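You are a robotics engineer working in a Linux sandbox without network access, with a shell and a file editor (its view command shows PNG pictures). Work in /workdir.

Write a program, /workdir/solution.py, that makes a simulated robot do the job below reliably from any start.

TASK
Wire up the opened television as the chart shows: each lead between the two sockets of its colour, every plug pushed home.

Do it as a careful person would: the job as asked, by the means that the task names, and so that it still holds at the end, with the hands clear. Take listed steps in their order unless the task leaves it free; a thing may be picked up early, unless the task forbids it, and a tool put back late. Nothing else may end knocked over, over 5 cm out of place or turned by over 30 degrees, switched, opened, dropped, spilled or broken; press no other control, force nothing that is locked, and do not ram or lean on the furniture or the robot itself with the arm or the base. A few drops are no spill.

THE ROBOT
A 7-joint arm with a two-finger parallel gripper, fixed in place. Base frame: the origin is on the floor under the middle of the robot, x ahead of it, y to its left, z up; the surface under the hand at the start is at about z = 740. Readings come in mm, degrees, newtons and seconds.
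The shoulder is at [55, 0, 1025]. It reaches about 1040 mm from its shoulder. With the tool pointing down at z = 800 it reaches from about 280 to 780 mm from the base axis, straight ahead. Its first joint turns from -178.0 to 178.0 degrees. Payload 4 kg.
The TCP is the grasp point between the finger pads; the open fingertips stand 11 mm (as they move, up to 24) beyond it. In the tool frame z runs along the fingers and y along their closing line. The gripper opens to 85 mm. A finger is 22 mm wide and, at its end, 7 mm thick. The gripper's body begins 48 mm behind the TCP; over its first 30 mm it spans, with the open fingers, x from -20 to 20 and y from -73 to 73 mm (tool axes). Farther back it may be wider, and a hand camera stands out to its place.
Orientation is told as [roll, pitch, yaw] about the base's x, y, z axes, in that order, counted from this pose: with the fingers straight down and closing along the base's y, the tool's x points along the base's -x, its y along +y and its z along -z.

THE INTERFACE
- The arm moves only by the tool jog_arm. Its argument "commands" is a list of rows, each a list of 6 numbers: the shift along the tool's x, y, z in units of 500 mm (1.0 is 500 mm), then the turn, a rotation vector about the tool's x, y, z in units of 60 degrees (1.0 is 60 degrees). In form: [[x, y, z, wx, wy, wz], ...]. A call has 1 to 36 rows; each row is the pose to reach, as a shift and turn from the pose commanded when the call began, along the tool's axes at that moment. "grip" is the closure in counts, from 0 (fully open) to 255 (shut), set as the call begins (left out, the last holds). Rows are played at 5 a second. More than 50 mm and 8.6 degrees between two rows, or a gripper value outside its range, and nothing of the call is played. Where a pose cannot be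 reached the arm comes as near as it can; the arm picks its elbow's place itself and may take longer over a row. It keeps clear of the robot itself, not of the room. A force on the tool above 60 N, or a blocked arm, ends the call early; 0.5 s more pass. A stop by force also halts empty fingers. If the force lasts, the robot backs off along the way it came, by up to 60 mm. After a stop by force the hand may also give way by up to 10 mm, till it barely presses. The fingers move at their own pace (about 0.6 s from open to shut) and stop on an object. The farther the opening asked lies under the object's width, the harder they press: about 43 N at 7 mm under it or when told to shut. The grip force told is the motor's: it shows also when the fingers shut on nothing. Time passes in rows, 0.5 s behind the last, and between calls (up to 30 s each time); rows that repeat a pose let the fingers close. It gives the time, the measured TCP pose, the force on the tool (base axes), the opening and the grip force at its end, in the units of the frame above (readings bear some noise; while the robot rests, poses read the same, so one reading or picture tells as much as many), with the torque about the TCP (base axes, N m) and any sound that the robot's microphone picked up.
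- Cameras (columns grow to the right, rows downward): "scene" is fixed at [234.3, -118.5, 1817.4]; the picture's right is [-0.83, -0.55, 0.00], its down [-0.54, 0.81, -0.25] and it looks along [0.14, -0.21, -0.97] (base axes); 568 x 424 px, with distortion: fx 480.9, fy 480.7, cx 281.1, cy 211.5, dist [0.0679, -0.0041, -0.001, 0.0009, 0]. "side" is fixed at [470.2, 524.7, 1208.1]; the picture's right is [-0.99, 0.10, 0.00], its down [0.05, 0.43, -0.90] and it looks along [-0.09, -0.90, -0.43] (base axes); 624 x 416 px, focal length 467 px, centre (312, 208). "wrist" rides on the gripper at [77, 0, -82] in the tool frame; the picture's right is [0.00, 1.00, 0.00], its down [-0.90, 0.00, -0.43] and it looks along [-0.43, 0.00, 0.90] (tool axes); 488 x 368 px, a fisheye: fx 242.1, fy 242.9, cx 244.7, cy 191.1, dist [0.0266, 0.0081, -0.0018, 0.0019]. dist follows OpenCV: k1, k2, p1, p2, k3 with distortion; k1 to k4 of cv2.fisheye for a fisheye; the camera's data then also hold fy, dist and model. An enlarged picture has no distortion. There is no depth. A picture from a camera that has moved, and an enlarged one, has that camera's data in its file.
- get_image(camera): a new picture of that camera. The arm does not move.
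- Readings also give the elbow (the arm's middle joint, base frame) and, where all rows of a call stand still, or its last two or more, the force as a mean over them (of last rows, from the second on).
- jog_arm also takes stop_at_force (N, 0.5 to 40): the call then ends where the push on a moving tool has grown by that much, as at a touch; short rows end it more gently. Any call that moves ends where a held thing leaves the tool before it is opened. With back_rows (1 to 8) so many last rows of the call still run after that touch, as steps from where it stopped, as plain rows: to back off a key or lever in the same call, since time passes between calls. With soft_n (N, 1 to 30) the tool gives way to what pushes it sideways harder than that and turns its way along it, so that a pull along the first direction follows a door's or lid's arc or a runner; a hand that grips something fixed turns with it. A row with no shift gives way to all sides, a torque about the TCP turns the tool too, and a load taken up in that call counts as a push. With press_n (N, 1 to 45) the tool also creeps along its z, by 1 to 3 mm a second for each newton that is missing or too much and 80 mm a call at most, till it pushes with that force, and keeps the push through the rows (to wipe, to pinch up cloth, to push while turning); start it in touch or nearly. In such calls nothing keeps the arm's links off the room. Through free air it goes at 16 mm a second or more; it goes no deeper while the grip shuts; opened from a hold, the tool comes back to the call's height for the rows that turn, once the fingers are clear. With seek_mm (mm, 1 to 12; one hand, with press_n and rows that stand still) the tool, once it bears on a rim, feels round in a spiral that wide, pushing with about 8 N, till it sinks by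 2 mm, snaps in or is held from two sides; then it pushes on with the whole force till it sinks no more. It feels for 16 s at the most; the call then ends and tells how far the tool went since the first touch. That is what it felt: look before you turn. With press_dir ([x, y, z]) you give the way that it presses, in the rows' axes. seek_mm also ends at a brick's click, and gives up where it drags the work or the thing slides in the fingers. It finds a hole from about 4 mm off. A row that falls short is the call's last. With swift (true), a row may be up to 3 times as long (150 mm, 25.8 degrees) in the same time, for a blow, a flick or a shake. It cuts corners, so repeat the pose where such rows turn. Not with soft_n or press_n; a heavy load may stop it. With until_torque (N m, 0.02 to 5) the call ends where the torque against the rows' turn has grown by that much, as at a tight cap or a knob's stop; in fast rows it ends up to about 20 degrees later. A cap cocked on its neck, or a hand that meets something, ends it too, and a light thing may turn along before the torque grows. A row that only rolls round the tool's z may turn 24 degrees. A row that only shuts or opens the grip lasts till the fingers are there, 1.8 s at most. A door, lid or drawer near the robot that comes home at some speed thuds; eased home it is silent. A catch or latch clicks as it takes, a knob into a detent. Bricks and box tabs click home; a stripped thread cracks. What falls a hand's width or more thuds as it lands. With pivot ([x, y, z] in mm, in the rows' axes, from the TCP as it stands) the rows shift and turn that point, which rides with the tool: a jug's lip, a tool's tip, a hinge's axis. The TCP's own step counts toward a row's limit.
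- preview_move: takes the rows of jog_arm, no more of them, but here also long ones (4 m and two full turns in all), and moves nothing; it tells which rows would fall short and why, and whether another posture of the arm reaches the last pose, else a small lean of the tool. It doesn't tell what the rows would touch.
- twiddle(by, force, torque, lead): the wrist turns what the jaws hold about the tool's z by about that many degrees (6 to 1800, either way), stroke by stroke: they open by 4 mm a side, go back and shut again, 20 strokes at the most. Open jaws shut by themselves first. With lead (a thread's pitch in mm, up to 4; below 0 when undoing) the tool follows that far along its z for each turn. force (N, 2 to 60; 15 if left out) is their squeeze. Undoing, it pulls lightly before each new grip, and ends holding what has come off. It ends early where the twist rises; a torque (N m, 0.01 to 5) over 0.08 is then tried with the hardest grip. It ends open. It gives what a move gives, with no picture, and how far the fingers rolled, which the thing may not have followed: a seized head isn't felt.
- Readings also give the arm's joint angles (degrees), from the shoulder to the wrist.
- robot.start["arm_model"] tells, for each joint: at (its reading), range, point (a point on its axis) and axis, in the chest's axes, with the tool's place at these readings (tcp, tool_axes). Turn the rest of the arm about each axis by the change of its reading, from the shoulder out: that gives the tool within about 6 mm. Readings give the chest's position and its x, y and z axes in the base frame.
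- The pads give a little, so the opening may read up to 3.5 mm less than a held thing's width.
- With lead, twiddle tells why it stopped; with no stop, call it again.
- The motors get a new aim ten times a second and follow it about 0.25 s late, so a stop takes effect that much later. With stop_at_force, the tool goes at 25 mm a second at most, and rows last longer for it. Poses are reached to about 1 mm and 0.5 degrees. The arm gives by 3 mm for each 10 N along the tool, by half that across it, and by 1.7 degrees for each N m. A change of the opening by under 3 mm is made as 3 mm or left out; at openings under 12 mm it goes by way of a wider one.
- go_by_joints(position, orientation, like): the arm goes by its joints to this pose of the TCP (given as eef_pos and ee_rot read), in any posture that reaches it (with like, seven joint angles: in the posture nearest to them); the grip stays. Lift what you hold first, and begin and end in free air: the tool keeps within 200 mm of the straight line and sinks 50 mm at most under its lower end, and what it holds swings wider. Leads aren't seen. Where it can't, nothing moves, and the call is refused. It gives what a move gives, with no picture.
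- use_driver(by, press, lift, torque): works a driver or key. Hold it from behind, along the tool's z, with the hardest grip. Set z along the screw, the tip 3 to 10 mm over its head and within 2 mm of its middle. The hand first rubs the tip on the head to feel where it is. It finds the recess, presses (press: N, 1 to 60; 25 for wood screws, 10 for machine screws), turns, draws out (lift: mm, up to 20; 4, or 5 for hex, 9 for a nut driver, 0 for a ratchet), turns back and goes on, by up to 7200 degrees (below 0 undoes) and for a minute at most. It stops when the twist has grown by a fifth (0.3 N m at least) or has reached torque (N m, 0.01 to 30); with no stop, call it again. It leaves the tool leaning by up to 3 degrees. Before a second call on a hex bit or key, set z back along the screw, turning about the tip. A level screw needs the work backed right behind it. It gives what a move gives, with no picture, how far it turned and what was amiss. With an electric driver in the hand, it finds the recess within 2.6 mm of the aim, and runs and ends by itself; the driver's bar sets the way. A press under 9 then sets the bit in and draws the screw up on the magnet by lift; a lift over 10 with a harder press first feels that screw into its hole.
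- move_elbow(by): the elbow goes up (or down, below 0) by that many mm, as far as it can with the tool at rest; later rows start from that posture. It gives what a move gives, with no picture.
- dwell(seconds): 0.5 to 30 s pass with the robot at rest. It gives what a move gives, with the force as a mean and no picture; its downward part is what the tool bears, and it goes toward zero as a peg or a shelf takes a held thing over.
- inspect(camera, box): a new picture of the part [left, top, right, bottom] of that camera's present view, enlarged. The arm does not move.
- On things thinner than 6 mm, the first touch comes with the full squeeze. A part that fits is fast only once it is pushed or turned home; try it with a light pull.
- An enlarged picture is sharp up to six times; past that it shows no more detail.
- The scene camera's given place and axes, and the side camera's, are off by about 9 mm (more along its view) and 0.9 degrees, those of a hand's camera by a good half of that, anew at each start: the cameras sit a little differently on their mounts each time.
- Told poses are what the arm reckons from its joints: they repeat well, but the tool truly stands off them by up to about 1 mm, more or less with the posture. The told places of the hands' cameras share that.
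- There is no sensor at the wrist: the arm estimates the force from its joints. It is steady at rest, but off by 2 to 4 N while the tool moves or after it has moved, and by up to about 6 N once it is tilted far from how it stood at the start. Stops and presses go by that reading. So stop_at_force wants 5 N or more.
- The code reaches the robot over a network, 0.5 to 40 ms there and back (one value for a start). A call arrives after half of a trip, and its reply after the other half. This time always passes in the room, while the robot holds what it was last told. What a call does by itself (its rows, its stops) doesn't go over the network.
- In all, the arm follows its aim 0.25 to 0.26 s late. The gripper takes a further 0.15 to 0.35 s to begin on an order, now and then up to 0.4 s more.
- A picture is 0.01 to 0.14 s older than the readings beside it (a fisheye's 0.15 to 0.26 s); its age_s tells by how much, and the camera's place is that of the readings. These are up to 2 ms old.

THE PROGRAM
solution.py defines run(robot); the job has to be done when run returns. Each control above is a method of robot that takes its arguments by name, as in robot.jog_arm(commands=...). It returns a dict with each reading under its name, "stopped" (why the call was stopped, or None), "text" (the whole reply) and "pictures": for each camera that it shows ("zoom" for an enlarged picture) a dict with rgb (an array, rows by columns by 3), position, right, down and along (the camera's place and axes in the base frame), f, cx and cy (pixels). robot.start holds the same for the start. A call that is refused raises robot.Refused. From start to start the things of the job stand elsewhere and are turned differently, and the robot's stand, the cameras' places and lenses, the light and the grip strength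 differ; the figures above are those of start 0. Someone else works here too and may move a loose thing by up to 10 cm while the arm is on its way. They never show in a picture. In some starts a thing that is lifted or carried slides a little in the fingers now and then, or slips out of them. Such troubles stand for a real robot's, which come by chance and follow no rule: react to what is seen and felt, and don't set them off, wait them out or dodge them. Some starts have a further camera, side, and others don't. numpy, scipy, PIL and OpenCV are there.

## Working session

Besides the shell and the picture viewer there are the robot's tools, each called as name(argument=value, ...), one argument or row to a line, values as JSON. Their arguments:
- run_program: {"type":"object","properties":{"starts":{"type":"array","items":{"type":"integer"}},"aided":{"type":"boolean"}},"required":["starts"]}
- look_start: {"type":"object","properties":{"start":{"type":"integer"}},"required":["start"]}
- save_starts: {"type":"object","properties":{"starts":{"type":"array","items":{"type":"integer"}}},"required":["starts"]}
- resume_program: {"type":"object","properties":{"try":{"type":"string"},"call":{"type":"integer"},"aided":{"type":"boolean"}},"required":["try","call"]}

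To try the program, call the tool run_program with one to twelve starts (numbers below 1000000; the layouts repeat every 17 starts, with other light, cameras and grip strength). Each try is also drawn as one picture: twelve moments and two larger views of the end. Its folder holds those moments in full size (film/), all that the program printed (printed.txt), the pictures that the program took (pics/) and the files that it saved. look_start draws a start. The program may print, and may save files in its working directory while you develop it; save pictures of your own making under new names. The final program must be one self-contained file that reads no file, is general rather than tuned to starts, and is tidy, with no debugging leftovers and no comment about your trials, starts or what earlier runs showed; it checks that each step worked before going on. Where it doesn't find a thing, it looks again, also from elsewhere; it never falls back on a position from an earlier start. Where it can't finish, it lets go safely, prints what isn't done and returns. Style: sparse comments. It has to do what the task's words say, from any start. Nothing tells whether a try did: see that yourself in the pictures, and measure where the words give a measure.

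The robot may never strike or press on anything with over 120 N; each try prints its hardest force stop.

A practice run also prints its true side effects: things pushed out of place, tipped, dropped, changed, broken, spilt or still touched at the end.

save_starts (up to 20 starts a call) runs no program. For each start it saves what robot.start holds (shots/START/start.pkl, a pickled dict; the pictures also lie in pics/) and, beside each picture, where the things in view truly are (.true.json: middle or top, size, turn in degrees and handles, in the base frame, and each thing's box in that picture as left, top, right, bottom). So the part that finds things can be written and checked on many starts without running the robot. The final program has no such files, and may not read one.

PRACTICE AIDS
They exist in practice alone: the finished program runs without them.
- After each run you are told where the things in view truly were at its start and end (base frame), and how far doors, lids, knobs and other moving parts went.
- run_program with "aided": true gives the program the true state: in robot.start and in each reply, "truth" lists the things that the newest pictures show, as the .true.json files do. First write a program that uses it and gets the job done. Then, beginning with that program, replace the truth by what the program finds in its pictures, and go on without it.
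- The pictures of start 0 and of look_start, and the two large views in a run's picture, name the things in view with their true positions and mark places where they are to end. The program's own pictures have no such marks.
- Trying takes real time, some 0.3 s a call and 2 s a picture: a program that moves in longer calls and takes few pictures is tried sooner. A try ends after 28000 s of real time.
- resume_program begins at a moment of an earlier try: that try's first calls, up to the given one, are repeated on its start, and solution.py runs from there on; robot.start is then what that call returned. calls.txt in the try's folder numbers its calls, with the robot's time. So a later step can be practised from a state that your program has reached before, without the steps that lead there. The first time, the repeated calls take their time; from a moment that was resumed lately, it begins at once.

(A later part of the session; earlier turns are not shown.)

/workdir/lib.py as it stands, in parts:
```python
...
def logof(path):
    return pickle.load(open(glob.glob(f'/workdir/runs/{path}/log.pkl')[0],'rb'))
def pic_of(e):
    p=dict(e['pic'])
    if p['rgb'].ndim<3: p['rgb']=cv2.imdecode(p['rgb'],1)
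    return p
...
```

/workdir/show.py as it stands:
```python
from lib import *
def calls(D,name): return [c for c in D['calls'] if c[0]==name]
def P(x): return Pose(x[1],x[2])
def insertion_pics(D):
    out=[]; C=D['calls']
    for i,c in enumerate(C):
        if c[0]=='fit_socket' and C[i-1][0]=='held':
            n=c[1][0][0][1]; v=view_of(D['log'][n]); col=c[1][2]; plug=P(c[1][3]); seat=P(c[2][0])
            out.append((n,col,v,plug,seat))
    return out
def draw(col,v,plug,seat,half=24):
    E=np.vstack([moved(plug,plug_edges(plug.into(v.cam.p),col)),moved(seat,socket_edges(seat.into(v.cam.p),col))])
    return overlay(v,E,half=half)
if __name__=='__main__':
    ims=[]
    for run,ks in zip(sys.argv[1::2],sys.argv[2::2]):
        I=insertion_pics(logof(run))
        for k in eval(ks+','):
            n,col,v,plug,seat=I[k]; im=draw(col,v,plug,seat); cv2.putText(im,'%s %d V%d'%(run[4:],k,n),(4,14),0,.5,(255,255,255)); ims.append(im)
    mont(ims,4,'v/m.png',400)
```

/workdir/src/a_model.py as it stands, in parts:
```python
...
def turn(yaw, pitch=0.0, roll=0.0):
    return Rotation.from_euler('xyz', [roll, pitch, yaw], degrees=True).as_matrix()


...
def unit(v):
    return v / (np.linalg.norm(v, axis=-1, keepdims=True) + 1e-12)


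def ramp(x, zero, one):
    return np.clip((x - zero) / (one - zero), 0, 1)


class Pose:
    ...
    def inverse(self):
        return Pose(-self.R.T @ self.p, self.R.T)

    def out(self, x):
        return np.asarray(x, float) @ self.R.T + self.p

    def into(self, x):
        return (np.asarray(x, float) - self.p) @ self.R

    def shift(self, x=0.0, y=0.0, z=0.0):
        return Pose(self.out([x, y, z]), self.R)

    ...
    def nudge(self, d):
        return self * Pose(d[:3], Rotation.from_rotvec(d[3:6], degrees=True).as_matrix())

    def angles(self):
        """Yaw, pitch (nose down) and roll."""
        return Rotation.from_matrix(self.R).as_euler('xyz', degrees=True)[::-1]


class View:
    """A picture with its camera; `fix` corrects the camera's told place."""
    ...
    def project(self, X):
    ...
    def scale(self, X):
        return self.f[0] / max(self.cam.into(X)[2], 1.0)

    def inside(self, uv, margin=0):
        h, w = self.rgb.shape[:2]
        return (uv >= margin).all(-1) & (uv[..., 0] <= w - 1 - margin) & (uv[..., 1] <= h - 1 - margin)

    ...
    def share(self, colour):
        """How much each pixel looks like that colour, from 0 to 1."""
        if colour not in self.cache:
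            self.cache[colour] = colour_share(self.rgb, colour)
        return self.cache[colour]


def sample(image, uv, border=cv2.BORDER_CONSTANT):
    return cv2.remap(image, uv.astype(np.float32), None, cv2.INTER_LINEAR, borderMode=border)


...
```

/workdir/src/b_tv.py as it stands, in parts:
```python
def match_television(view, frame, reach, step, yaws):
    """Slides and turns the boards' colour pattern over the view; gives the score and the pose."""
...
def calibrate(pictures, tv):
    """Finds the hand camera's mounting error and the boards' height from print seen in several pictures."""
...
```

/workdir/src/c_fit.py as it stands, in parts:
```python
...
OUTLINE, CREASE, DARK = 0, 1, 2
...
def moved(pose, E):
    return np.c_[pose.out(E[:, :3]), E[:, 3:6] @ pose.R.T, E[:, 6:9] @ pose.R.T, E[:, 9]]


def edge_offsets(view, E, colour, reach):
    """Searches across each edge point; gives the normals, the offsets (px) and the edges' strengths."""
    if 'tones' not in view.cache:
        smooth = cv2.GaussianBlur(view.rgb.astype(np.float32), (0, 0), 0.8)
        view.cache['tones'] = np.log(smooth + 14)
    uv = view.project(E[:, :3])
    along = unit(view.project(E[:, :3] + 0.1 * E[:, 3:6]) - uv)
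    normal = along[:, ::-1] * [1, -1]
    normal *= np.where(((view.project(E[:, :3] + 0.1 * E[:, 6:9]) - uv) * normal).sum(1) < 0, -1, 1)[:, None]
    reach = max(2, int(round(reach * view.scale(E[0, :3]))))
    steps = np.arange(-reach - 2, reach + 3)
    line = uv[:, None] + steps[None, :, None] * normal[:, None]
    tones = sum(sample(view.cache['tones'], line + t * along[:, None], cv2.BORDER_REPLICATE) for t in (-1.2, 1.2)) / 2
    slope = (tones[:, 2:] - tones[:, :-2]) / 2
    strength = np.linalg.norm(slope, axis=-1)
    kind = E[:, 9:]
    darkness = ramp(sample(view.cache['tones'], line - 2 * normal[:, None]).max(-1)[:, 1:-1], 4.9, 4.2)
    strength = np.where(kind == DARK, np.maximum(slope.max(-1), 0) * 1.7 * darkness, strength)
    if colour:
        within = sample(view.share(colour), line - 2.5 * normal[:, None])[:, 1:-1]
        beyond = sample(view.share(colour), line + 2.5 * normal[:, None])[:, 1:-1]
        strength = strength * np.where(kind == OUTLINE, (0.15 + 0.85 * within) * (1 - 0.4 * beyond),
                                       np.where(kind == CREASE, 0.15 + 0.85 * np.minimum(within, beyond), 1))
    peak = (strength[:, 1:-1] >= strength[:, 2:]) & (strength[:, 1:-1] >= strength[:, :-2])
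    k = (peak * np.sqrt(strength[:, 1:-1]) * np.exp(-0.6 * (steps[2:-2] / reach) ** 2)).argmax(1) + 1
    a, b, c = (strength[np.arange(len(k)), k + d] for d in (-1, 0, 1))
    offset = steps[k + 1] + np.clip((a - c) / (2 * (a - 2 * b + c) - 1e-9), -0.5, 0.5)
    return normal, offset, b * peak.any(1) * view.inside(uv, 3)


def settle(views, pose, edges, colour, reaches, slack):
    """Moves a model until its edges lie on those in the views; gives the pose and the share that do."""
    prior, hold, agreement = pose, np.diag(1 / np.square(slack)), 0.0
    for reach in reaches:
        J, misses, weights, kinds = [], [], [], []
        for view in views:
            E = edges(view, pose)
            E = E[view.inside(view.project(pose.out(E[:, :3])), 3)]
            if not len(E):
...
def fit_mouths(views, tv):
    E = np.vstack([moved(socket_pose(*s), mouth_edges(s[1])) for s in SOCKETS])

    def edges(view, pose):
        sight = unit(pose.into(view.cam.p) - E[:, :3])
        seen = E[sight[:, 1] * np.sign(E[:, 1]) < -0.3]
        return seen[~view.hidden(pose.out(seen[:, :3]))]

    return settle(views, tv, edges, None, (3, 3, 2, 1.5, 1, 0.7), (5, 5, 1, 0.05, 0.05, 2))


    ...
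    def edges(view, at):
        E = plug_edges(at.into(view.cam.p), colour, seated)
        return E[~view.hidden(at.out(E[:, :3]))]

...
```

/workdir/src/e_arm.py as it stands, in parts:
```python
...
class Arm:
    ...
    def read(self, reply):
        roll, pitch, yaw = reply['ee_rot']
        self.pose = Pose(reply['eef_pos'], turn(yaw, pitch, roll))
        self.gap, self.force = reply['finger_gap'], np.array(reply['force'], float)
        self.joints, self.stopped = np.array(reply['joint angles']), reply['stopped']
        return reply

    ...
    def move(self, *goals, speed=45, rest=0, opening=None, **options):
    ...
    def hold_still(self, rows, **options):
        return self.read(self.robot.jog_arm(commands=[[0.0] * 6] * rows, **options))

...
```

View /workdir/v/m.png

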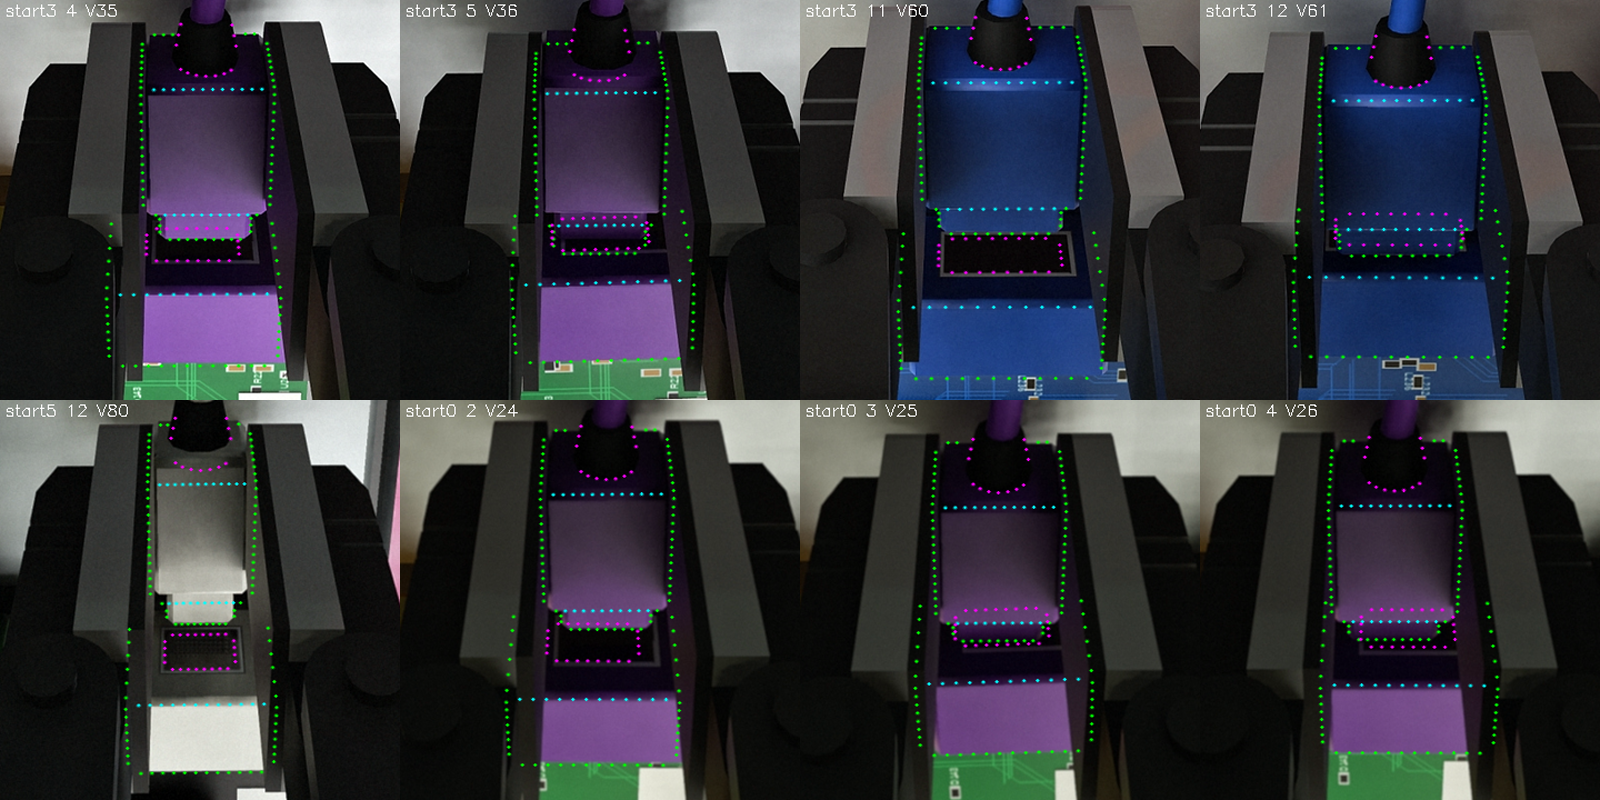

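```bash
cd /workdir && head -45 runs/013_start6/calls.txt | cut -c1-150; head -24 runs/013_start6/log.txt | cut -c1-170
```

```text
1 0.9 s jog_arm
2 8.8 s go_by_joints
3 9.5 s jog_arm
4 9.5 s inspect
5 10.9 s jog_arm
6 10.9 s inspect
7 12.8 s jog_arm
8 12.8 s inspect
9 15.1 s jog_arm
10 15.1 s inspect
11 18.6 s jog_arm
12 18.6 s inspect
13 20.9 s jog_arm
14 20.9 s inspect
15 24.7 s jog_arm
16 24.7 s inspect
17 28.8 s jog_arm
18 28.8 s inspect
19 31.1 s jog_arm
20 31.1 s inspect
21 36.6 s jog_arm
22 36.6 s inspect
23 40.4 s jog_arm
24 40.4 s inspect
25 41.9 s jog_arm
26 41.9 s inspect
27 43.3 s jog_arm
28 45.2 s jog_arm
29 46.5 s jog_arm
30 46.5 s inspect
31 50.7 s jog_arm
32 55.2 s jog_arm
33 59.3 s jog_arm
34 61.4 s jog_arm
35 61.4 s inspect
36 62.6 s jog_arm
37 64.1 s jog_arm
38 65.8 s jog_arm
39 67.5 s jog_arm
40 68.6 s jog_arm
41 70.1 s jog_arm
42 71.8 s jog_arm
43 71.8 s inspect
44 77.2 s jog_arm
45 78.5 s jog_arm
   31 #21    find_television -> P(399.65 -0.10 777.87|-0.1 0.0 -0.0) 
   31 #21 > survey  1 [red, blue, orange, yellow, purple, green, white]
   37 #23    survey -> [L(red cov1.0 cl1.87 [[580.0, 242.0], [399.0, 367.0]]), L(orange cov0.0 cl1.68 [[525.0, 374.0], [306.0, 377.0]]), L(purple cov0.0 cl1.82 [[505.0, 4
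   37 #23 > begin  [L(red cov1.0 cl1.87 [[580.0, 242.0], [399.0, 367.0]]), L(orange cov0.0 cl1.68 [[525.0, 374.0], [306.0, 377.0]]), L(purple cov0.0 cl1.82 [[505.0, 409.0
   37 #23 > measure  orange P(306.02 377.49 747.85|176.0 0.0 0.0) 10 A(8,) 28.00
   42 #27    measure -> P(303.37 376.91 747.00|179.1 0.0 -0.4) 
   42 #27 > take  orange P(303.37 376.91 747.00|179.1 0.0 -0.4) G(0.1 P(310.87 376.79 766.06|179.1 0.0 0.0) o28 True)
   46 #30    take -> P(7.69 0.00 -19.81|0.0 0.1 0.0) F[-0.7  0.7  0.3] gap 16.1
   46 #31    fit_held -> [P(7.50 0.16 -19.96|-0.1 0.3 0.0), 0.90] 
   46 #31    held  orange P(7.69 0.00 -19.81|0.0 0.1 0.0) -> P(7.50 0.16 -19.96|-0.1 0.3 0.0) 
   46 #31 > lift  orange P(7.50 0.16 -19.96|-0.1 0.3 0.0) [524.51 373.77 747.78]
   51 #32 > lay  orange P(7.50 0.16 -19.96|-0.1 0.3 0.0) -1
   59 #34    lay -> P(513.58 -75.71 785.24|-90.1 -0.0 -0.0) 
   59 #34 > insert  orange P(7.50 0.16 -19.96|-0.1 0.3 0.0) -1
   61 #36    fit_held -> [P(7.62 0.44 -19.78|-0.2 -0.5 0.0), 0.91] 
   61 #36    held  orange P(7.50 0.16 -19.96|-0.1 0.3 0.0) V13 -> P(7.62 0.44 -19.78|-0.2 -0.5 0.0) 
   61 #36    fit_socket -> [P(513.29 -88.57 784.97|-90.1 -0.0 -0.0), 0.80] 
   64 #38    press  6 5 -> 74.40 F[-1.2  5.5  1.7] gap 16.1
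   66 #39    press  25 6 -> 81.30 F[-0.4 19.7  1.9] gap 16.1
   68 #40    press  42 6 -> 82.20 F[-1.4 40.7  3.4] gap 16.1
   69 #41    press  3 3 -> 81.60 F[-1.4  8.6  3.5] gap 16.1
   72 #44    fit_socket -> [P(513.90 -88.28 784.82|-90.1 -0.0 -0.0), 0.91] 
   72 #44    gape  orange -1 P(513.29 -88.57 784.97|-90.1 -0.0 -0.0) -> [-0.12, 0.87] 
   72 #44    insert -> [-0.12, 0.87] 
```

```bash
cd /workdir && cat > dev_x.py <<'EOF'
class Arm2(Arm):
    def __init__(self, robot):
        self.robot=robot; self.read(robot.start)
    def leaned(self,p): return p
    def path(self,a,b,speed):
        d=a.inverse()*b; v=np.r_[d.p,Rotation.from_matrix(d.R).as_rotvec(degrees=True)]
        n=max(1,int(np.ceil(np.linalg.norm(d.p)/speed)))
        return [a.nudge(v*(k+1)/n) for k in range(n)]
np.set_printoptions(precision=1,suppress=True)
def run(robot):
    arm=Arm2(robot); P0=arm.pose
    def press(n,rows,**k):
        r=arm.hold_still(rows,press_n=n,press_dir=[-1.0,0,0],**k); return P0.into(arm.pose.p),r
    for dy,dz in ((0,2.5),(0,-2.5),(2.0,0),(0,2),(0,-2),(1.5,0),(0,1.5),(0,-1.5),(1,0),(0,1),(0,-1)):
        arm.move(P0.shift(0,dy,dz),speed=4,rest=2)
        a,_=press(6,5); b,_=press(12,4); c,_=press(26,6)
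        print(dy,dz,a,b,c,arm.force,arm.gap,arm.stopped)
        arm.move(Pose(arm.pose.p,P0.R).shift(-P0.into(arm.pose.p)[0]-2),speed=3,rest=2)
EOF
cat src/a_model.py src/c_fit.py src/e_arm.py dev_x.py > solution.py
```

```text
(no output)
```

resume_program(
  try="013_start6",
  call=36,
)

```text
start 6: the program ran to its end; ended at 146 s after 55 calls; force stops 0; side effects: hn orange a is still touched; picture: runs/015_start6/film.png
truly, at the start (base frame, mm): red lead middle [490.0, 303.0, 743.0]; red plug middle [399.0, 366.0, 747.0], turned 57.0 degrees; red plug middle [581.0, 242.0, 746.0], turned -121.0 degrees; green lead middle [483.0, 314.0, 745.0]; green plug middle [375.0, 288.0, 747.0], turned 103.0 degrees; green plug middle [590.0, 340.0, 747.0], turned -77.0 degrees; orange lead middle [415.0, 376.0, 743.0]; orange plug middle [304.0, 377.0, 746.0], turned 89.0 degrees; orange plug middle [525.0, 373.0, 746.0], turned -91.0 degrees; purple lead middle [399.0, 436.0, 743.0]; purple plug middle [291.0, 462.0, 746.0], turned 76.0 degrees; purple plug middle [506.0, 410.0, 746.0], turned -104.0 degrees; yellow lead middle [447.0, -259.0, 743.0]; yellow plug middle [339.0, -282.0, 746.0], turned 102.0 degrees; yellow plug middle [555.0, -238.0, 746.0], turned -79.0 degrees; blue lead middle [419.0, -354.0, 743.0]
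truly, at the end (base frame, mm): red lead middle [490.0, 303.0, 743.0]; red plug middle [399.0, 366.0, 746.0], turned 57.0 degrees; red plug middle [581.0, 242.0, 746.0], turned -121.0 degrees; green lead middle [483.0, 314.0, 745.0]; green plug middle [375.0, 288.0, 747.0], turned 103.0 degrees; green plug middle [590.0, 340.0, 747.0], turned -77.0 degrees; orange lead middle [513.0, 22.0, 788.0]; orange plug middle [514.0, -88.0, 784.0], turned 180.0 degrees; orange plug middle [513.0, 132.0, 794.0], turned 0.0 degrees; purple lead middle [399.0, 436.0, 743.0]; purple plug middle [291.0, 462.0, 746.0], turned 76.0 degrees; purple plug middle [506.0, 410.0, 746.0], turned -104.0 degrees; yellow lead middle [447.0, -259.0, 743.0]; yellow plug middle [339.0, -282.0, 746.0], turned 102.0 degrees; yellow plug middle [555.0, -238.0, 746.0], turned -79.0 degrees; blue lead middle [419.0, -354.0, 743.0]
0 2.5 [ 2.  -0.4  2.9] [ 2.1 -0.5  3.1] [ 2.4 -0.6  3.3] [-1.8 26.7  4.8] 16.1 None
0 -2.5 [ 3.8  0.2 -0.2] [ 4.   0.2 -0.1] [ 8.4 -0.   0.3] [-3.7 18.4  5.5] 16.1 None
2.0 0 [9.2 0.2 0.4] [9.3 0.1 0.4] [9.7 0.1 0.6] [-6.5 26.1  8.3] 16.1 None
0 2 [9.2 0.1 0.3] [ 9.4 -0.   0.4] [ 9.7 -0.   0.6] [-5.1 25.8  4.8] 16.1 None
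0 -2 [9.  0.3 0.1] [9.2 0.2 0.2] [9.6 0.1 0.4] [-7.2 26.5  9.6] 16.1 None
1.5 0 [ 9.   0.3 -0. ] [9.2 0.3 0.1] [9.6 0.2 0.3] [-9.  26.4 12.2] 16.1 None
0 1.5 [ 9.   0.2 -0. ] [9.2 0.1 0.1] [9.7 0.1 0.3] [-8.3 26.2  8.4] 16.1 None
0 -1.5 [ 9.   0.4 -0.3] [ 9.2  0.3 -0.2] [9.7 0.4 0.1] [-9.9 26.7 11.7] 16.1 None
1 0 [ 9.1  0.6 -0.2] [ 9.3  0.6 -0.1] [9.6 0.3 0.3] [-9.2 26.7 11.9] 16.1 None
0 1 [ 9.1  0.3 -0.2] [ 9.3  0.2 -0. ] [9.8 0.5 0.2] [-9.1 26.7 10.7] 16.1 None
0 -1 [ 9.   0.3 -0.3] [ 9.2  0.3 -0.3] [9.9 0.3 0.4] [-9.3 26.7 12.5] 16.1 None
```

```bash
cd /workdir && python3 - <<'EOF'
s=open('dev_x.py').read()
s=s[:s.index("    for dy,dz in")]+'''    for dy,dz in ((0,2.5),(2.0,0),(0,2),(-1.5,0),(0,-2.5),(0,1.5),(0,-2),(1,0),(0,-1.5),(0,1),(0,-1)):
        arm.move(P0.shift(-1,dy,dz),speed=4,rest=2); arm.move(P0.shift(0,dy,dz),speed=4,rest=2); s=P0.into(arm.pose.p)
        a,_=press(6,5); b,_=press(12,4); c,_=press(26,6)
        print(dy,dz,s,a,b,c,arm.force,arm.gap,arm.stopped)
        if c[0]>6: break
        press(2,4)
        arm.move(arm.pose.shift(-5),speed=3,rest=2)
'''
open('dev_x.py','w').write(s)
EOF
cat src/a_model.py src/c_fit.py src/e_arm.py dev_x.py > solution.py
```

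```text
(no output)
```

resume_program(
  try="013_start6",
  call=36,
)

```text
start 6: the program ran to its end; ended at 69 s after 5 calls; force stops 0; side effects: hn orange a is still touched; picture: runs/016_start6/film.png
truly, at the start (base frame, mm): red lead middle [490.0, 303.0, 743.0]; red plug middle [399.0, 366.0, 747.0], turned 57.0 degrees; red plug middle [581.0, 242.0, 746.0], turned -121.0 degrees; green lead middle [483.0, 314.0, 745.0]; green plug middle [375.0, 288.0, 747.0], turned 103.0 degrees; green plug middle [590.0, 340.0, 747.0], turned -77.0 degrees; orange lead middle [415.0, 376.0, 743.0]; orange plug middle [304.0, 377.0, 746.0], turned 89.0 degrees; orange plug middle [525.0, 373.0, 746.0], turned -91.0 degrees; purple lead middle [399.0, 436.0, 743.0]; purple plug middle [291.0, 462.0, 746.0], turned 76.0 degrees; purple plug middle [506.0, 410.0, 746.0], turned -104.0 degrees; yellow lead middle [447.0, -259.0, 743.0]; yellow plug middle [339.0, -282.0, 746.0], turned 102.0 degrees; yellow plug middle [555.0, -238.0, 746.0], turned -79.0 degrees; blue lead middle [419.0, -354.0, 743.0]
truly, at the end (base frame, mm): red lead middle [490.0, 303.0, 743.0]; red plug middle [399.0, 366.0, 746.0], turned 57.0 degrees; red plug middle [581.0, 242.0, 746.0], turned -121.0 degrees; green lead middle [483.0, 314.0, 745.0]; green plug middle [375.0, 288.0, 747.0], turned 103.0 degrees; green plug middle [590.0, 340.0, 747.0], turned -77.0 degrees; orange lead middle [512.0, 22.0, 790.0]; orange plug middle [514.0, -88.0, 785.0], turned -179.0 degrees; orange plug middle [513.0, 133.0, 794.0], turned -1.0 degrees; purple lead middle [399.0, 436.0, 743.0]; purple plug middle [291.0, 462.0, 746.0], turned 76.0 degrees; purple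 plug middle [506.0, 410.0, 746.0], turned -104.0 degrees; yellow lead middle [447.0, -259.0, 743.0]; yellow plug middle [339.0, -282.0, 746.0], turned 102.0 degrees; yellow plug middle [555.0, -238.0, 746.0], turned -79.0 degrees; blue lead middle [419.0, -354.0, 743.0]
0 2.5 [-0.9 -0.1  2. ] [ 2.2 -0.2  2.5] [ 3.6 -0.2  1.4] [9.5 0.1 1.6] [-0.4 23.1  1.1] 16.1 None
```

```bash
cd /workdir && python3 - <<'EOF'
s=open('dev_x.py').read()
s=s[:s.index("    for dy,dz in")]+'''    for dy,dz in ((3,0),(0,-3.5),(2.5,0),(0,-3),(2.0,0),(0,-2.5),(1.5,0),(0,-2),(1,0),(0,-1.5),(0,1),(0,-1)):
        arm.move(P0.shift(-1,dy,dz),speed=4,rest=2); arm.move(P0.shift(0,dy,dz),speed=4,rest=2); s=P0.into(arm.pose.p)
        a,_=press(6,5); b,_=press(12,4); c,_=press(26,6)
        print(dy,dz,s,a,b,c,arm.force,arm.gap,arm.stopped)
        if c[0]>6: break
        press(2,4)
        arm.move(arm.pose.shift(-5),speed=3,rest=2)
'''
open('dev_x.py','w').write(s)
EOF
cat src/a_model.py src/c_fit.py src/e_arm.py dev_x.py > solution.py
```

```text
(no output)
```

resume_program(
  try="013_start6",
  call=36,
)

```text
start 6: the program ran to its end; ended at 144 s after 61 calls; force stops 0; side effects: hn orange a is still touched; picture: runs/017_start6/film.png
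truly, at the start (base frame, mm): red lead middle [490.0, 303.0, 743.0]; red plug middle [399.0, 366.0, 747.0], turned 57.0 degrees; red plug middle [581.0, 242.0, 746.0], turned -121.0 degrees; green lead middle [483.0, 314.0, 745.0]; green plug middle [375.0, 288.0, 747.0], turned 103.0 degrees; green plug middle [590.0, 340.0, 747.0], turned -77.0 degrees; orange lead middle [415.0, 376.0, 743.0]; orange plug middle [304.0, 377.0, 746.0], turned 89.0 degrees; orange plug middle [525.0, 373.0, 746.0], turned -91.0 degrees; purple lead middle [399.0, 436.0, 743.0]; purple plug middle [291.0, 462.0, 746.0], turned 76.0 degrees; purple plug middle [506.0, 410.0, 746.0], turned -104.0 degrees; yellow lead middle [447.0, -259.0, 743.0]; yellow plug middle [339.0, -282.0, 746.0], turned 102.0 degrees; yellow plug middle [555.0, -238.0, 746.0], turned -79.0 degrees; blue lead middle [419.0, -354.0, 743.0]
truly, at the end (base frame, mm): red lead middle [490.0, 303.0, 743.0]; red plug middle [399.0, 366.0, 746.0], turned 57.0 degrees; red plug middle [581.0, 242.0, 746.0], turned -121.0 degrees; green lead middle [483.0, 314.0, 745.0]; green plug middle [375.0, 288.0, 747.0], turned 103.0 degrees; green plug middle [590.0, 340.0, 747.0], turned -77.0 degrees; orange lead middle [513.0, 22.0, 789.0]; orange plug middle [514.0, -88.0, 785.0], turned -179.0 degrees; orange plug middle [514.0, 132.0, 794.0], turned -1.0 degrees; purple lead middle [399.0, 436.0, 743.0]; purple plug middle [291.0, 462.0, 746.0], turned 76.0 degrees; purple plug middle [506.0, 410.0, 746.0], turned -104.0 degrees; yellow lead middle [447.0, -259.0, 743.0]; yellow plug middle [339.0, -282.0, 746.0], turned 102.0 degrees; yellow plug middle [555.0, -238.0, 746.0], turned -79.0 degrees; blue lead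 middle [419.0, -354.0, 743.0]
3 0 [ 0.   3.  -0.5] [ 2.2  3.1 -0.1] [2.4 3.  0. ] [2.7 2.7 0.3] [-1.  26.8  4.2] 16.1 None
0 -3.5 [-0.5 -0.6 -4. ] [ 2.3 -0.  -3.5] [ 2.4 -0.1 -3.4] [ 2.7 -0.1 -3.2] [-1.7 25.5  3.1] 16.1 None
2.5 0 [-0.6  2.5 -0.6] [ 2.4  3.1 -0.1] [2.5 3.  0.1] [2.8 2.9 0.3] [-0.9 25.4  2.7] 16.1 None
0 -3 [-0.2  0.2 -3. ] [ 2.1 -0.3 -2.9] [ 2.2 -0.4 -2.7] [ 2.6 -0.4 -2.5] [-2.5 26.2  3.6] 16.1 None
2.0 0 [-0.2  2.  -0.1] [ 2.3  3.  -0.3] [ 2.5  2.8 -0.1] [2.8 2.6 0.2] [-2.  26.2  3.1] 16.1 None
0 -2.5 [ 0.1 -0.7 -2.4] [ 2.3  0.1 -1.8] [ 2.4  0.1 -1.7] [ 2.8  0.1 -1.4] [-3.4 26.3  2.8] 16.1 None
1.5 0 [ 0.4  1.8 -0.3] [2.4 1.7 0.4] [2.7 1.7 0.5] [4.5 0.3 1. ] [-2.7 25.2  4.4] 16.1 None
0 -2 [-0.1  0.7 -1.8] [ 2.4  0.4 -2. ] [ 2.5  0.4 -1.9] [ 2.9  0.3 -1.6] [-2.5 26.5  3.3] 16.1 None
1 0 [-0.2  0.9  0.2] [2.7 1.3 0.7] [2.9 1.2 0.9] [9.4 0.2 0.8] [-2.2 19.5  3.8] 16.1 None
```

```bash
cd /workdir && python3 - <<'EOF'
s=open('dev_x.py').read()
s=s[:s.index("    for dy,dz in")]+'''    for dy,dz in ((2.5,-2.5),(2.5,-2.5)):
        arm.move(P0.shift(-1,dy,dz),speed=4,rest=2); arm.move(P0.shift(0,dy,dz),speed=4,rest=2); s=P0.into(arm.pose.p)
        a,_=press(6,5); c,r=press(28,3,seek_mm=5)
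        print(dy,dz,s,a,c,arm.force,arm.gap,arm.stopped,r['text'])
        if c[0]>6: break
        press(2,4)
        arm.move(arm.pose.shift(-5),speed=3,rest=2)
'''
open('dev_x.py','w').write(s)
EOF
cat src/a_model.py src/c_fit.py src/e_arm.py dev_x.py > solution.py
```

```text
(no output)
```

resume_program(
  try="013_start6",
  call=36,
)

```text
start 6: the program ran to its end; ended at 76 s after 4 calls; force stops 0; side effects: hn orange a is still touched; picture: runs/018_start6/film.png
truly, at the start (base frame, mm): red lead middle [490.0, 303.0, 743.0]; red plug middle [399.0, 366.0, 747.0], turned 57.0 degrees; red plug middle [581.0, 242.0, 746.0], turned -121.0 degrees; green lead middle [483.0, 314.0, 745.0]; green plug middle [375.0, 288.0, 747.0], turned 103.0 degrees; green plug middle [590.0, 340.0, 747.0], turned -77.0 degrees; orange lead middle [415.0, 376.0, 743.0]; orange plug middle [304.0, 377.0, 746.0], turned 89.0 degrees; orange plug middle [525.0, 373.0, 746.0], turned -91.0 degrees; purple lead middle [399.0, 436.0, 743.0]; purple plug middle [291.0, 462.0, 746.0], turned 76.0 degrees; purple plug middle [506.0, 410.0, 746.0], turned -104.0 degrees; yellow lead middle [447.0, -259.0, 743.0]; yellow plug middle [339.0, -282.0, 746.0], turned 102.0 degrees; yellow plug middle [555.0, -238.0, 746.0], turned -79.0 degrees; blue lead middle [419.0, -354.0, 743.0]
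truly, at the end (base frame, mm): red lead middle [490.0, 303.0, 743.0]; red plug middle [399.0, 366.0, 746.0], turned 57.0 degrees; red plug middle [581.0, 242.0, 746.0], turned -121.0 degrees; green lead middle [483.0, 314.0, 745.0]; green plug middle [375.0, 288.0, 747.0], turned 103.0 degrees; green plug middle [590.0, 340.0, 747.0], turned -77.0 degrees; orange lead middle [512.0, 26.0, 794.0]; orange plug middle [514.0, -85.0, 787.0], turned -178.0 degrees; orange plug middle [513.0, 136.0, 793.0], turned -2.0 degrees; purple lead middle [399.0, 436.0, 743.0]; purple plug middle [291.0, 462.0, 746.0], turned 76.0 degrees; purple plug middle [506.0, 410.0, 746.0], turned -104.0 degrees; yellow lead middle [447.0, -259.0, 743.0]; yellow plug middle [339.0, -282.0, 746.0], turned 102.0 degrees; yellow plug middle [555.0, -238.0, 746.0], turned -79.0 degrees; blue lead middle [419.0, -354.0, 743.0]
2.5 -2.5 [-0.1  2.4 -2.9] [ 2.2  2.4 -2.6] [ 8.8 -0.4  3.2] [-0.6  0.8 -0.4] 16.1 stopped in row 3: it sank and bears again, or is held from two sides; the commanded pose is now the measured one clock: 75.5
eef_pos: [513.1, -81.3, 807.5]
ee_rot: [0.3, 9.8, -87.9]
force: [-0.6, 0.8, -0.4]
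mean force: [-0.21, 12.7, 1.37]
ft_torque: [-0.04, 0.11, -0.07]
finger_gap: 16.1
grasp_force: 43.6
joint angles: [-40.9, 46.7, -39.5, 98.7, 25.0, 46.9, 85.0]
elbow: [284.8, -204.1, 1316.9]
joints allow a turn about the tool's z of: [330.0, -120.0]
the tool went since the first touch: [-2.6, -6.7, 5.9]
chest position: [-0.1, 0.1, 1024.8]
chest axes: [[1.0, 0.0, 0.0], [0.0, 1.0, 0.0], [0.0, 0.0, 1.0]]
stopped in row 3: it sank and bears again, or is held from two sides; the commanded pose is now the measured one
```

```bash
cd /workdir && python3 - <<'EOF'
s=open('src/c_fit.py').read()
a=s.index('def edge_offsets'); b=s.index('def settle')
s=s[:a]+'''def edge_normals(view, E):
    uv = view.project(E[:, :3])
    normal = unit(view.project(E[:, :3] + 0.1 * E[:, 3:6]) - uv)[:, ::-1] * [1, -1]
    return normal * np.where(((view.project(E[:, :3] + 0.1 * E[:, 6:9]) - uv) * normal).sum(1) < 0, -1, 1)[:, None]


def edge_strength(view, uv, normal, kind, colour, width=1.0):
    """How much the picture looks like an edge of that kind; `uv` holds a row of places for each edge point."""
    if 'tones' not in view.cache:
        view.cache['tones'] = np.log(cv2.GaussianBlur(view.rgb.astype(np.float32), (0, 0), 0.8) + 14)
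    tones, normal, kind = view.cache['tones'], normal[:, None], kind[:, None]
    along = 1.2 * normal[..., ::-1] * [1, -1]
    slope = sum(s * sample(tones, uv + s * width * normal + t * along, cv2.BORDER_REPLICATE)
                for s in (-1, 1) for t in (-1, 1)) / 4
    darkness = ramp(sample(tones, uv - (width + 1) * normal).max(-1), 4.9, 4.2)
    strength = np.where(kind == DARK, np.maximum(slope.max(-1), 0) * 1.7 * darkness, np.linalg.norm(slope, axis=-1))
    if colour:
        within, beyond = (sample(view.share(colour), uv + s * (width + 1.5) * normal) for s in (-1, 1))
        strength *= np.where(kind == OUTLINE, (0.15 + 0.85 * within) * (1 - 0.4 * beyond),
                             np.where(kind == CREASE, 0.15 + 0.85 * np.minimum(within, beyond), 1))
    return strength


def edge_offsets(view, E, colour, reach):
    """Searches across each edge point; gives the normals, the offsets (px) and the edges' strengths."""
    uv, normal = view.project(E[:, :3]), edge_normals(view, E)
    reach = max(2, int(round(reach * view.scale(E[0, :3]))))
    steps = np.arange(-reach - 1, reach + 2)
    strength = edge_strength(view, uv[:, None] + steps[None, :, None] * normal[:, None], normal, E[:, 9], colour)
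    peak = (strength[:, 1:-1] >= strength[:, 2:]) & (strength[:, 1:-1] >= strength[:, :-2])
    k = (peak * np.sqrt(strength[:, 1:-1]) * np.exp(-0.6 * (steps[1:-1] / reach) ** 2)).argmax(1) + 1
    a, b, c = (strength[np.arange(len(k)), k + d] for d in (-1, 0, 1))
    offset = steps[k] + np.clip((a - c) / (2 * (a - 2 * b + c) - 1e-9), -0.5, 0.5)
    return normal, offset, b * peak.any(1) * view.inside(uv, 3)


def scan(views, pose, edges, colour, step, penalty=0.0, **spans):
    """Tries a model at all shifts and turns within these spans; gives the best pose and its score."""
    axes = [spans.get(name, (0, 0)) for name in ('x', 'y', 'z', 'roll', 'pitch', 'yaw')]
    moves = np.array(list(itertools.product(*[np.arange(a[0], a[1] + 1e-6, (*a, step)[2]) for a in axes])))
    turns, total, count = Rotation.from_rotvec(moves[:, 3:], degrees=True).as_matrix(), np.zeros(len(moves)), 0
    for view in views:
        E = edges(view, pose)
        E = E[view.inside(view.project(pose.out(E[:, :3])), 3)]
        if len(E):
            uv = view.project(pose.out(np.einsum('kij,nj->nki', turns, E[:, :3]) + moves[:, :3]))
            width = max(1.0, 0.6 * step * view.scale(pose.out(E[0, :3])))
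            strength = edge_strength(view, uv, edge_normals(view, moved(pose, E)), E[:, 9], colour, width)
            total, count = total + np.tanh(strength / 0.12).sum(0), count + len(E)
    scores = total / max(count, 15) - penalty * np.linalg.norm(moves * [1, 1, 1, 0.25, 0.25, 0.25], axis=1)
    return pose.nudge(moves[scores.argmax()]), scores.max()


'''+s[b:]
s=s.replace('''    return settle(views, tv, edges, None, (3, 3, 2, 1.5, 1, 0.7), (5, 5, 1, 0.05, 0.05, 2))
''','''    tv, _ = scan(views, tv, edges, None, 1.0, x=(-8, 8), y=(-8, 8), yaw=(-1.6, 1.6, 0.4))
    return settle(views, tv, edges, None, (1.2, 1, 0.8, 0.6), (3, 3, 0.3, 0.02, 0.02, 1))
''')
open('src/c_fit.py','w').write(s)
EOF
cat > t11.py <<'EOF'
from show import *
for s in (0,1,2,3,4,5,7,8,9,10,11,13):
    D=logof(f'014_start{s}'); tv=Pose(*D['tv']); pics=[pic_of(e) for e in D['log'][1:9]]
    t=time.time(); fix,z=calibrate(pics,tv); tv0=Pose(np.r_[tv.p[:2],z],turn(tv.angles()[0]))
    views=[View(p,fix) for p in pics]
    tv1=match_television(views[0], tv0, 30, 3, np.arange(-6, 6.1, 1))[1]; t=time.time()
    tv2,ag=fit_mouths(views,tv1)
    print(s,'z %.2f'%z,'match',tv.into(tv1.p),'new',tv.into(tv2.p),'%.2f'%(tv2.angles()[0]-tv.angles()[0]),'z %.2f ag %.2f t %.1f'%(tv2.p[2],ag,time.time()-t),tv2.p)
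EOF
python3 t11.py
```

```text
0 z 777.78 match [ 3.   -0.   -0.51] new [ 0.05  0.18 -0.2 ] 0.02 z 778.09 ag 0.72 t 0.2 [ 354.57 -353.21  778.09]
1 z 777.38 match [ 3.   -0.   -0.63] new [-0.    0.03 -0.03] 0.00 z 777.98 ag 0.90 t 0.2 [399.23 -49.45 777.98]
2 z 776.57 match [ 3.    3.   -0.67] new [-0.   -0.01 -0.13] 0.00 z 777.12 ag 0.91 t 0.2 [ 319.24 -318.02  777.12]
3 z 777.06 match [ 0.   -0.   -1.69] new [ 0.08 -1.11 -1.22] 0.08 z 777.54 ag 0.59 t 0.2 [399.61  -0.49 777.54]
4 z 776.89 match [ 3.   -0.   -0.52] new [-0.01  0.05 -0.13] 0.00 z 777.28 ag 0.78 t 0.2 [ 283.08 -354.01  777.28]
5 z 777.12 match [ 3.   -0.   -0.89] new [ 0.    0.05 -0.  ] -0.00 z 778.01 ag 0.80 t 0.2 [ 284.29 -353.    778.01]
7 z 777.60 match [ 3.    0.   -0.44] new [-0.01  0.01 -0.03] 0.00 z 778.01 ag 0.91 t 0.2 [399.38  -0.92 778.01]
8 z 777.27 match [ 3.   -0.   -0.55] new [-0.    0.   -0.09] 0.00 z 777.72 ag 0.90 t 0.2 [ 284.02 -353.91  777.72]
9 z 776.37 match [ 3.   -0.   -0.79] new [ 0.   -0.01 -0.19] 0.02 z 776.96 ag 0.84 t 0.2 [ 494.38 -353.44  776.96]
10 z 778.21 match [ 0.   -0.   -0.58] new [ 0.01  0.02 -0.15] -0.01 z 778.64 ag 0.77 t 0.2 [ 388.33 -318.39  778.64]
11 z 777.01 match [-3.   -0.   -0.36] new [-4.07 -0.05 -0.02] 0.01 z 777.36 ag 0.86 t 0.2 [ 352.68 -495.69  777.36]
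13 z 776.83 match [ 3.   -0.   -0.18] new [-0.02 -0.    0.03] -0.01 z 777.04 ag 0.81 t 0.2 [ 352.84 -282.72  777.04]
```

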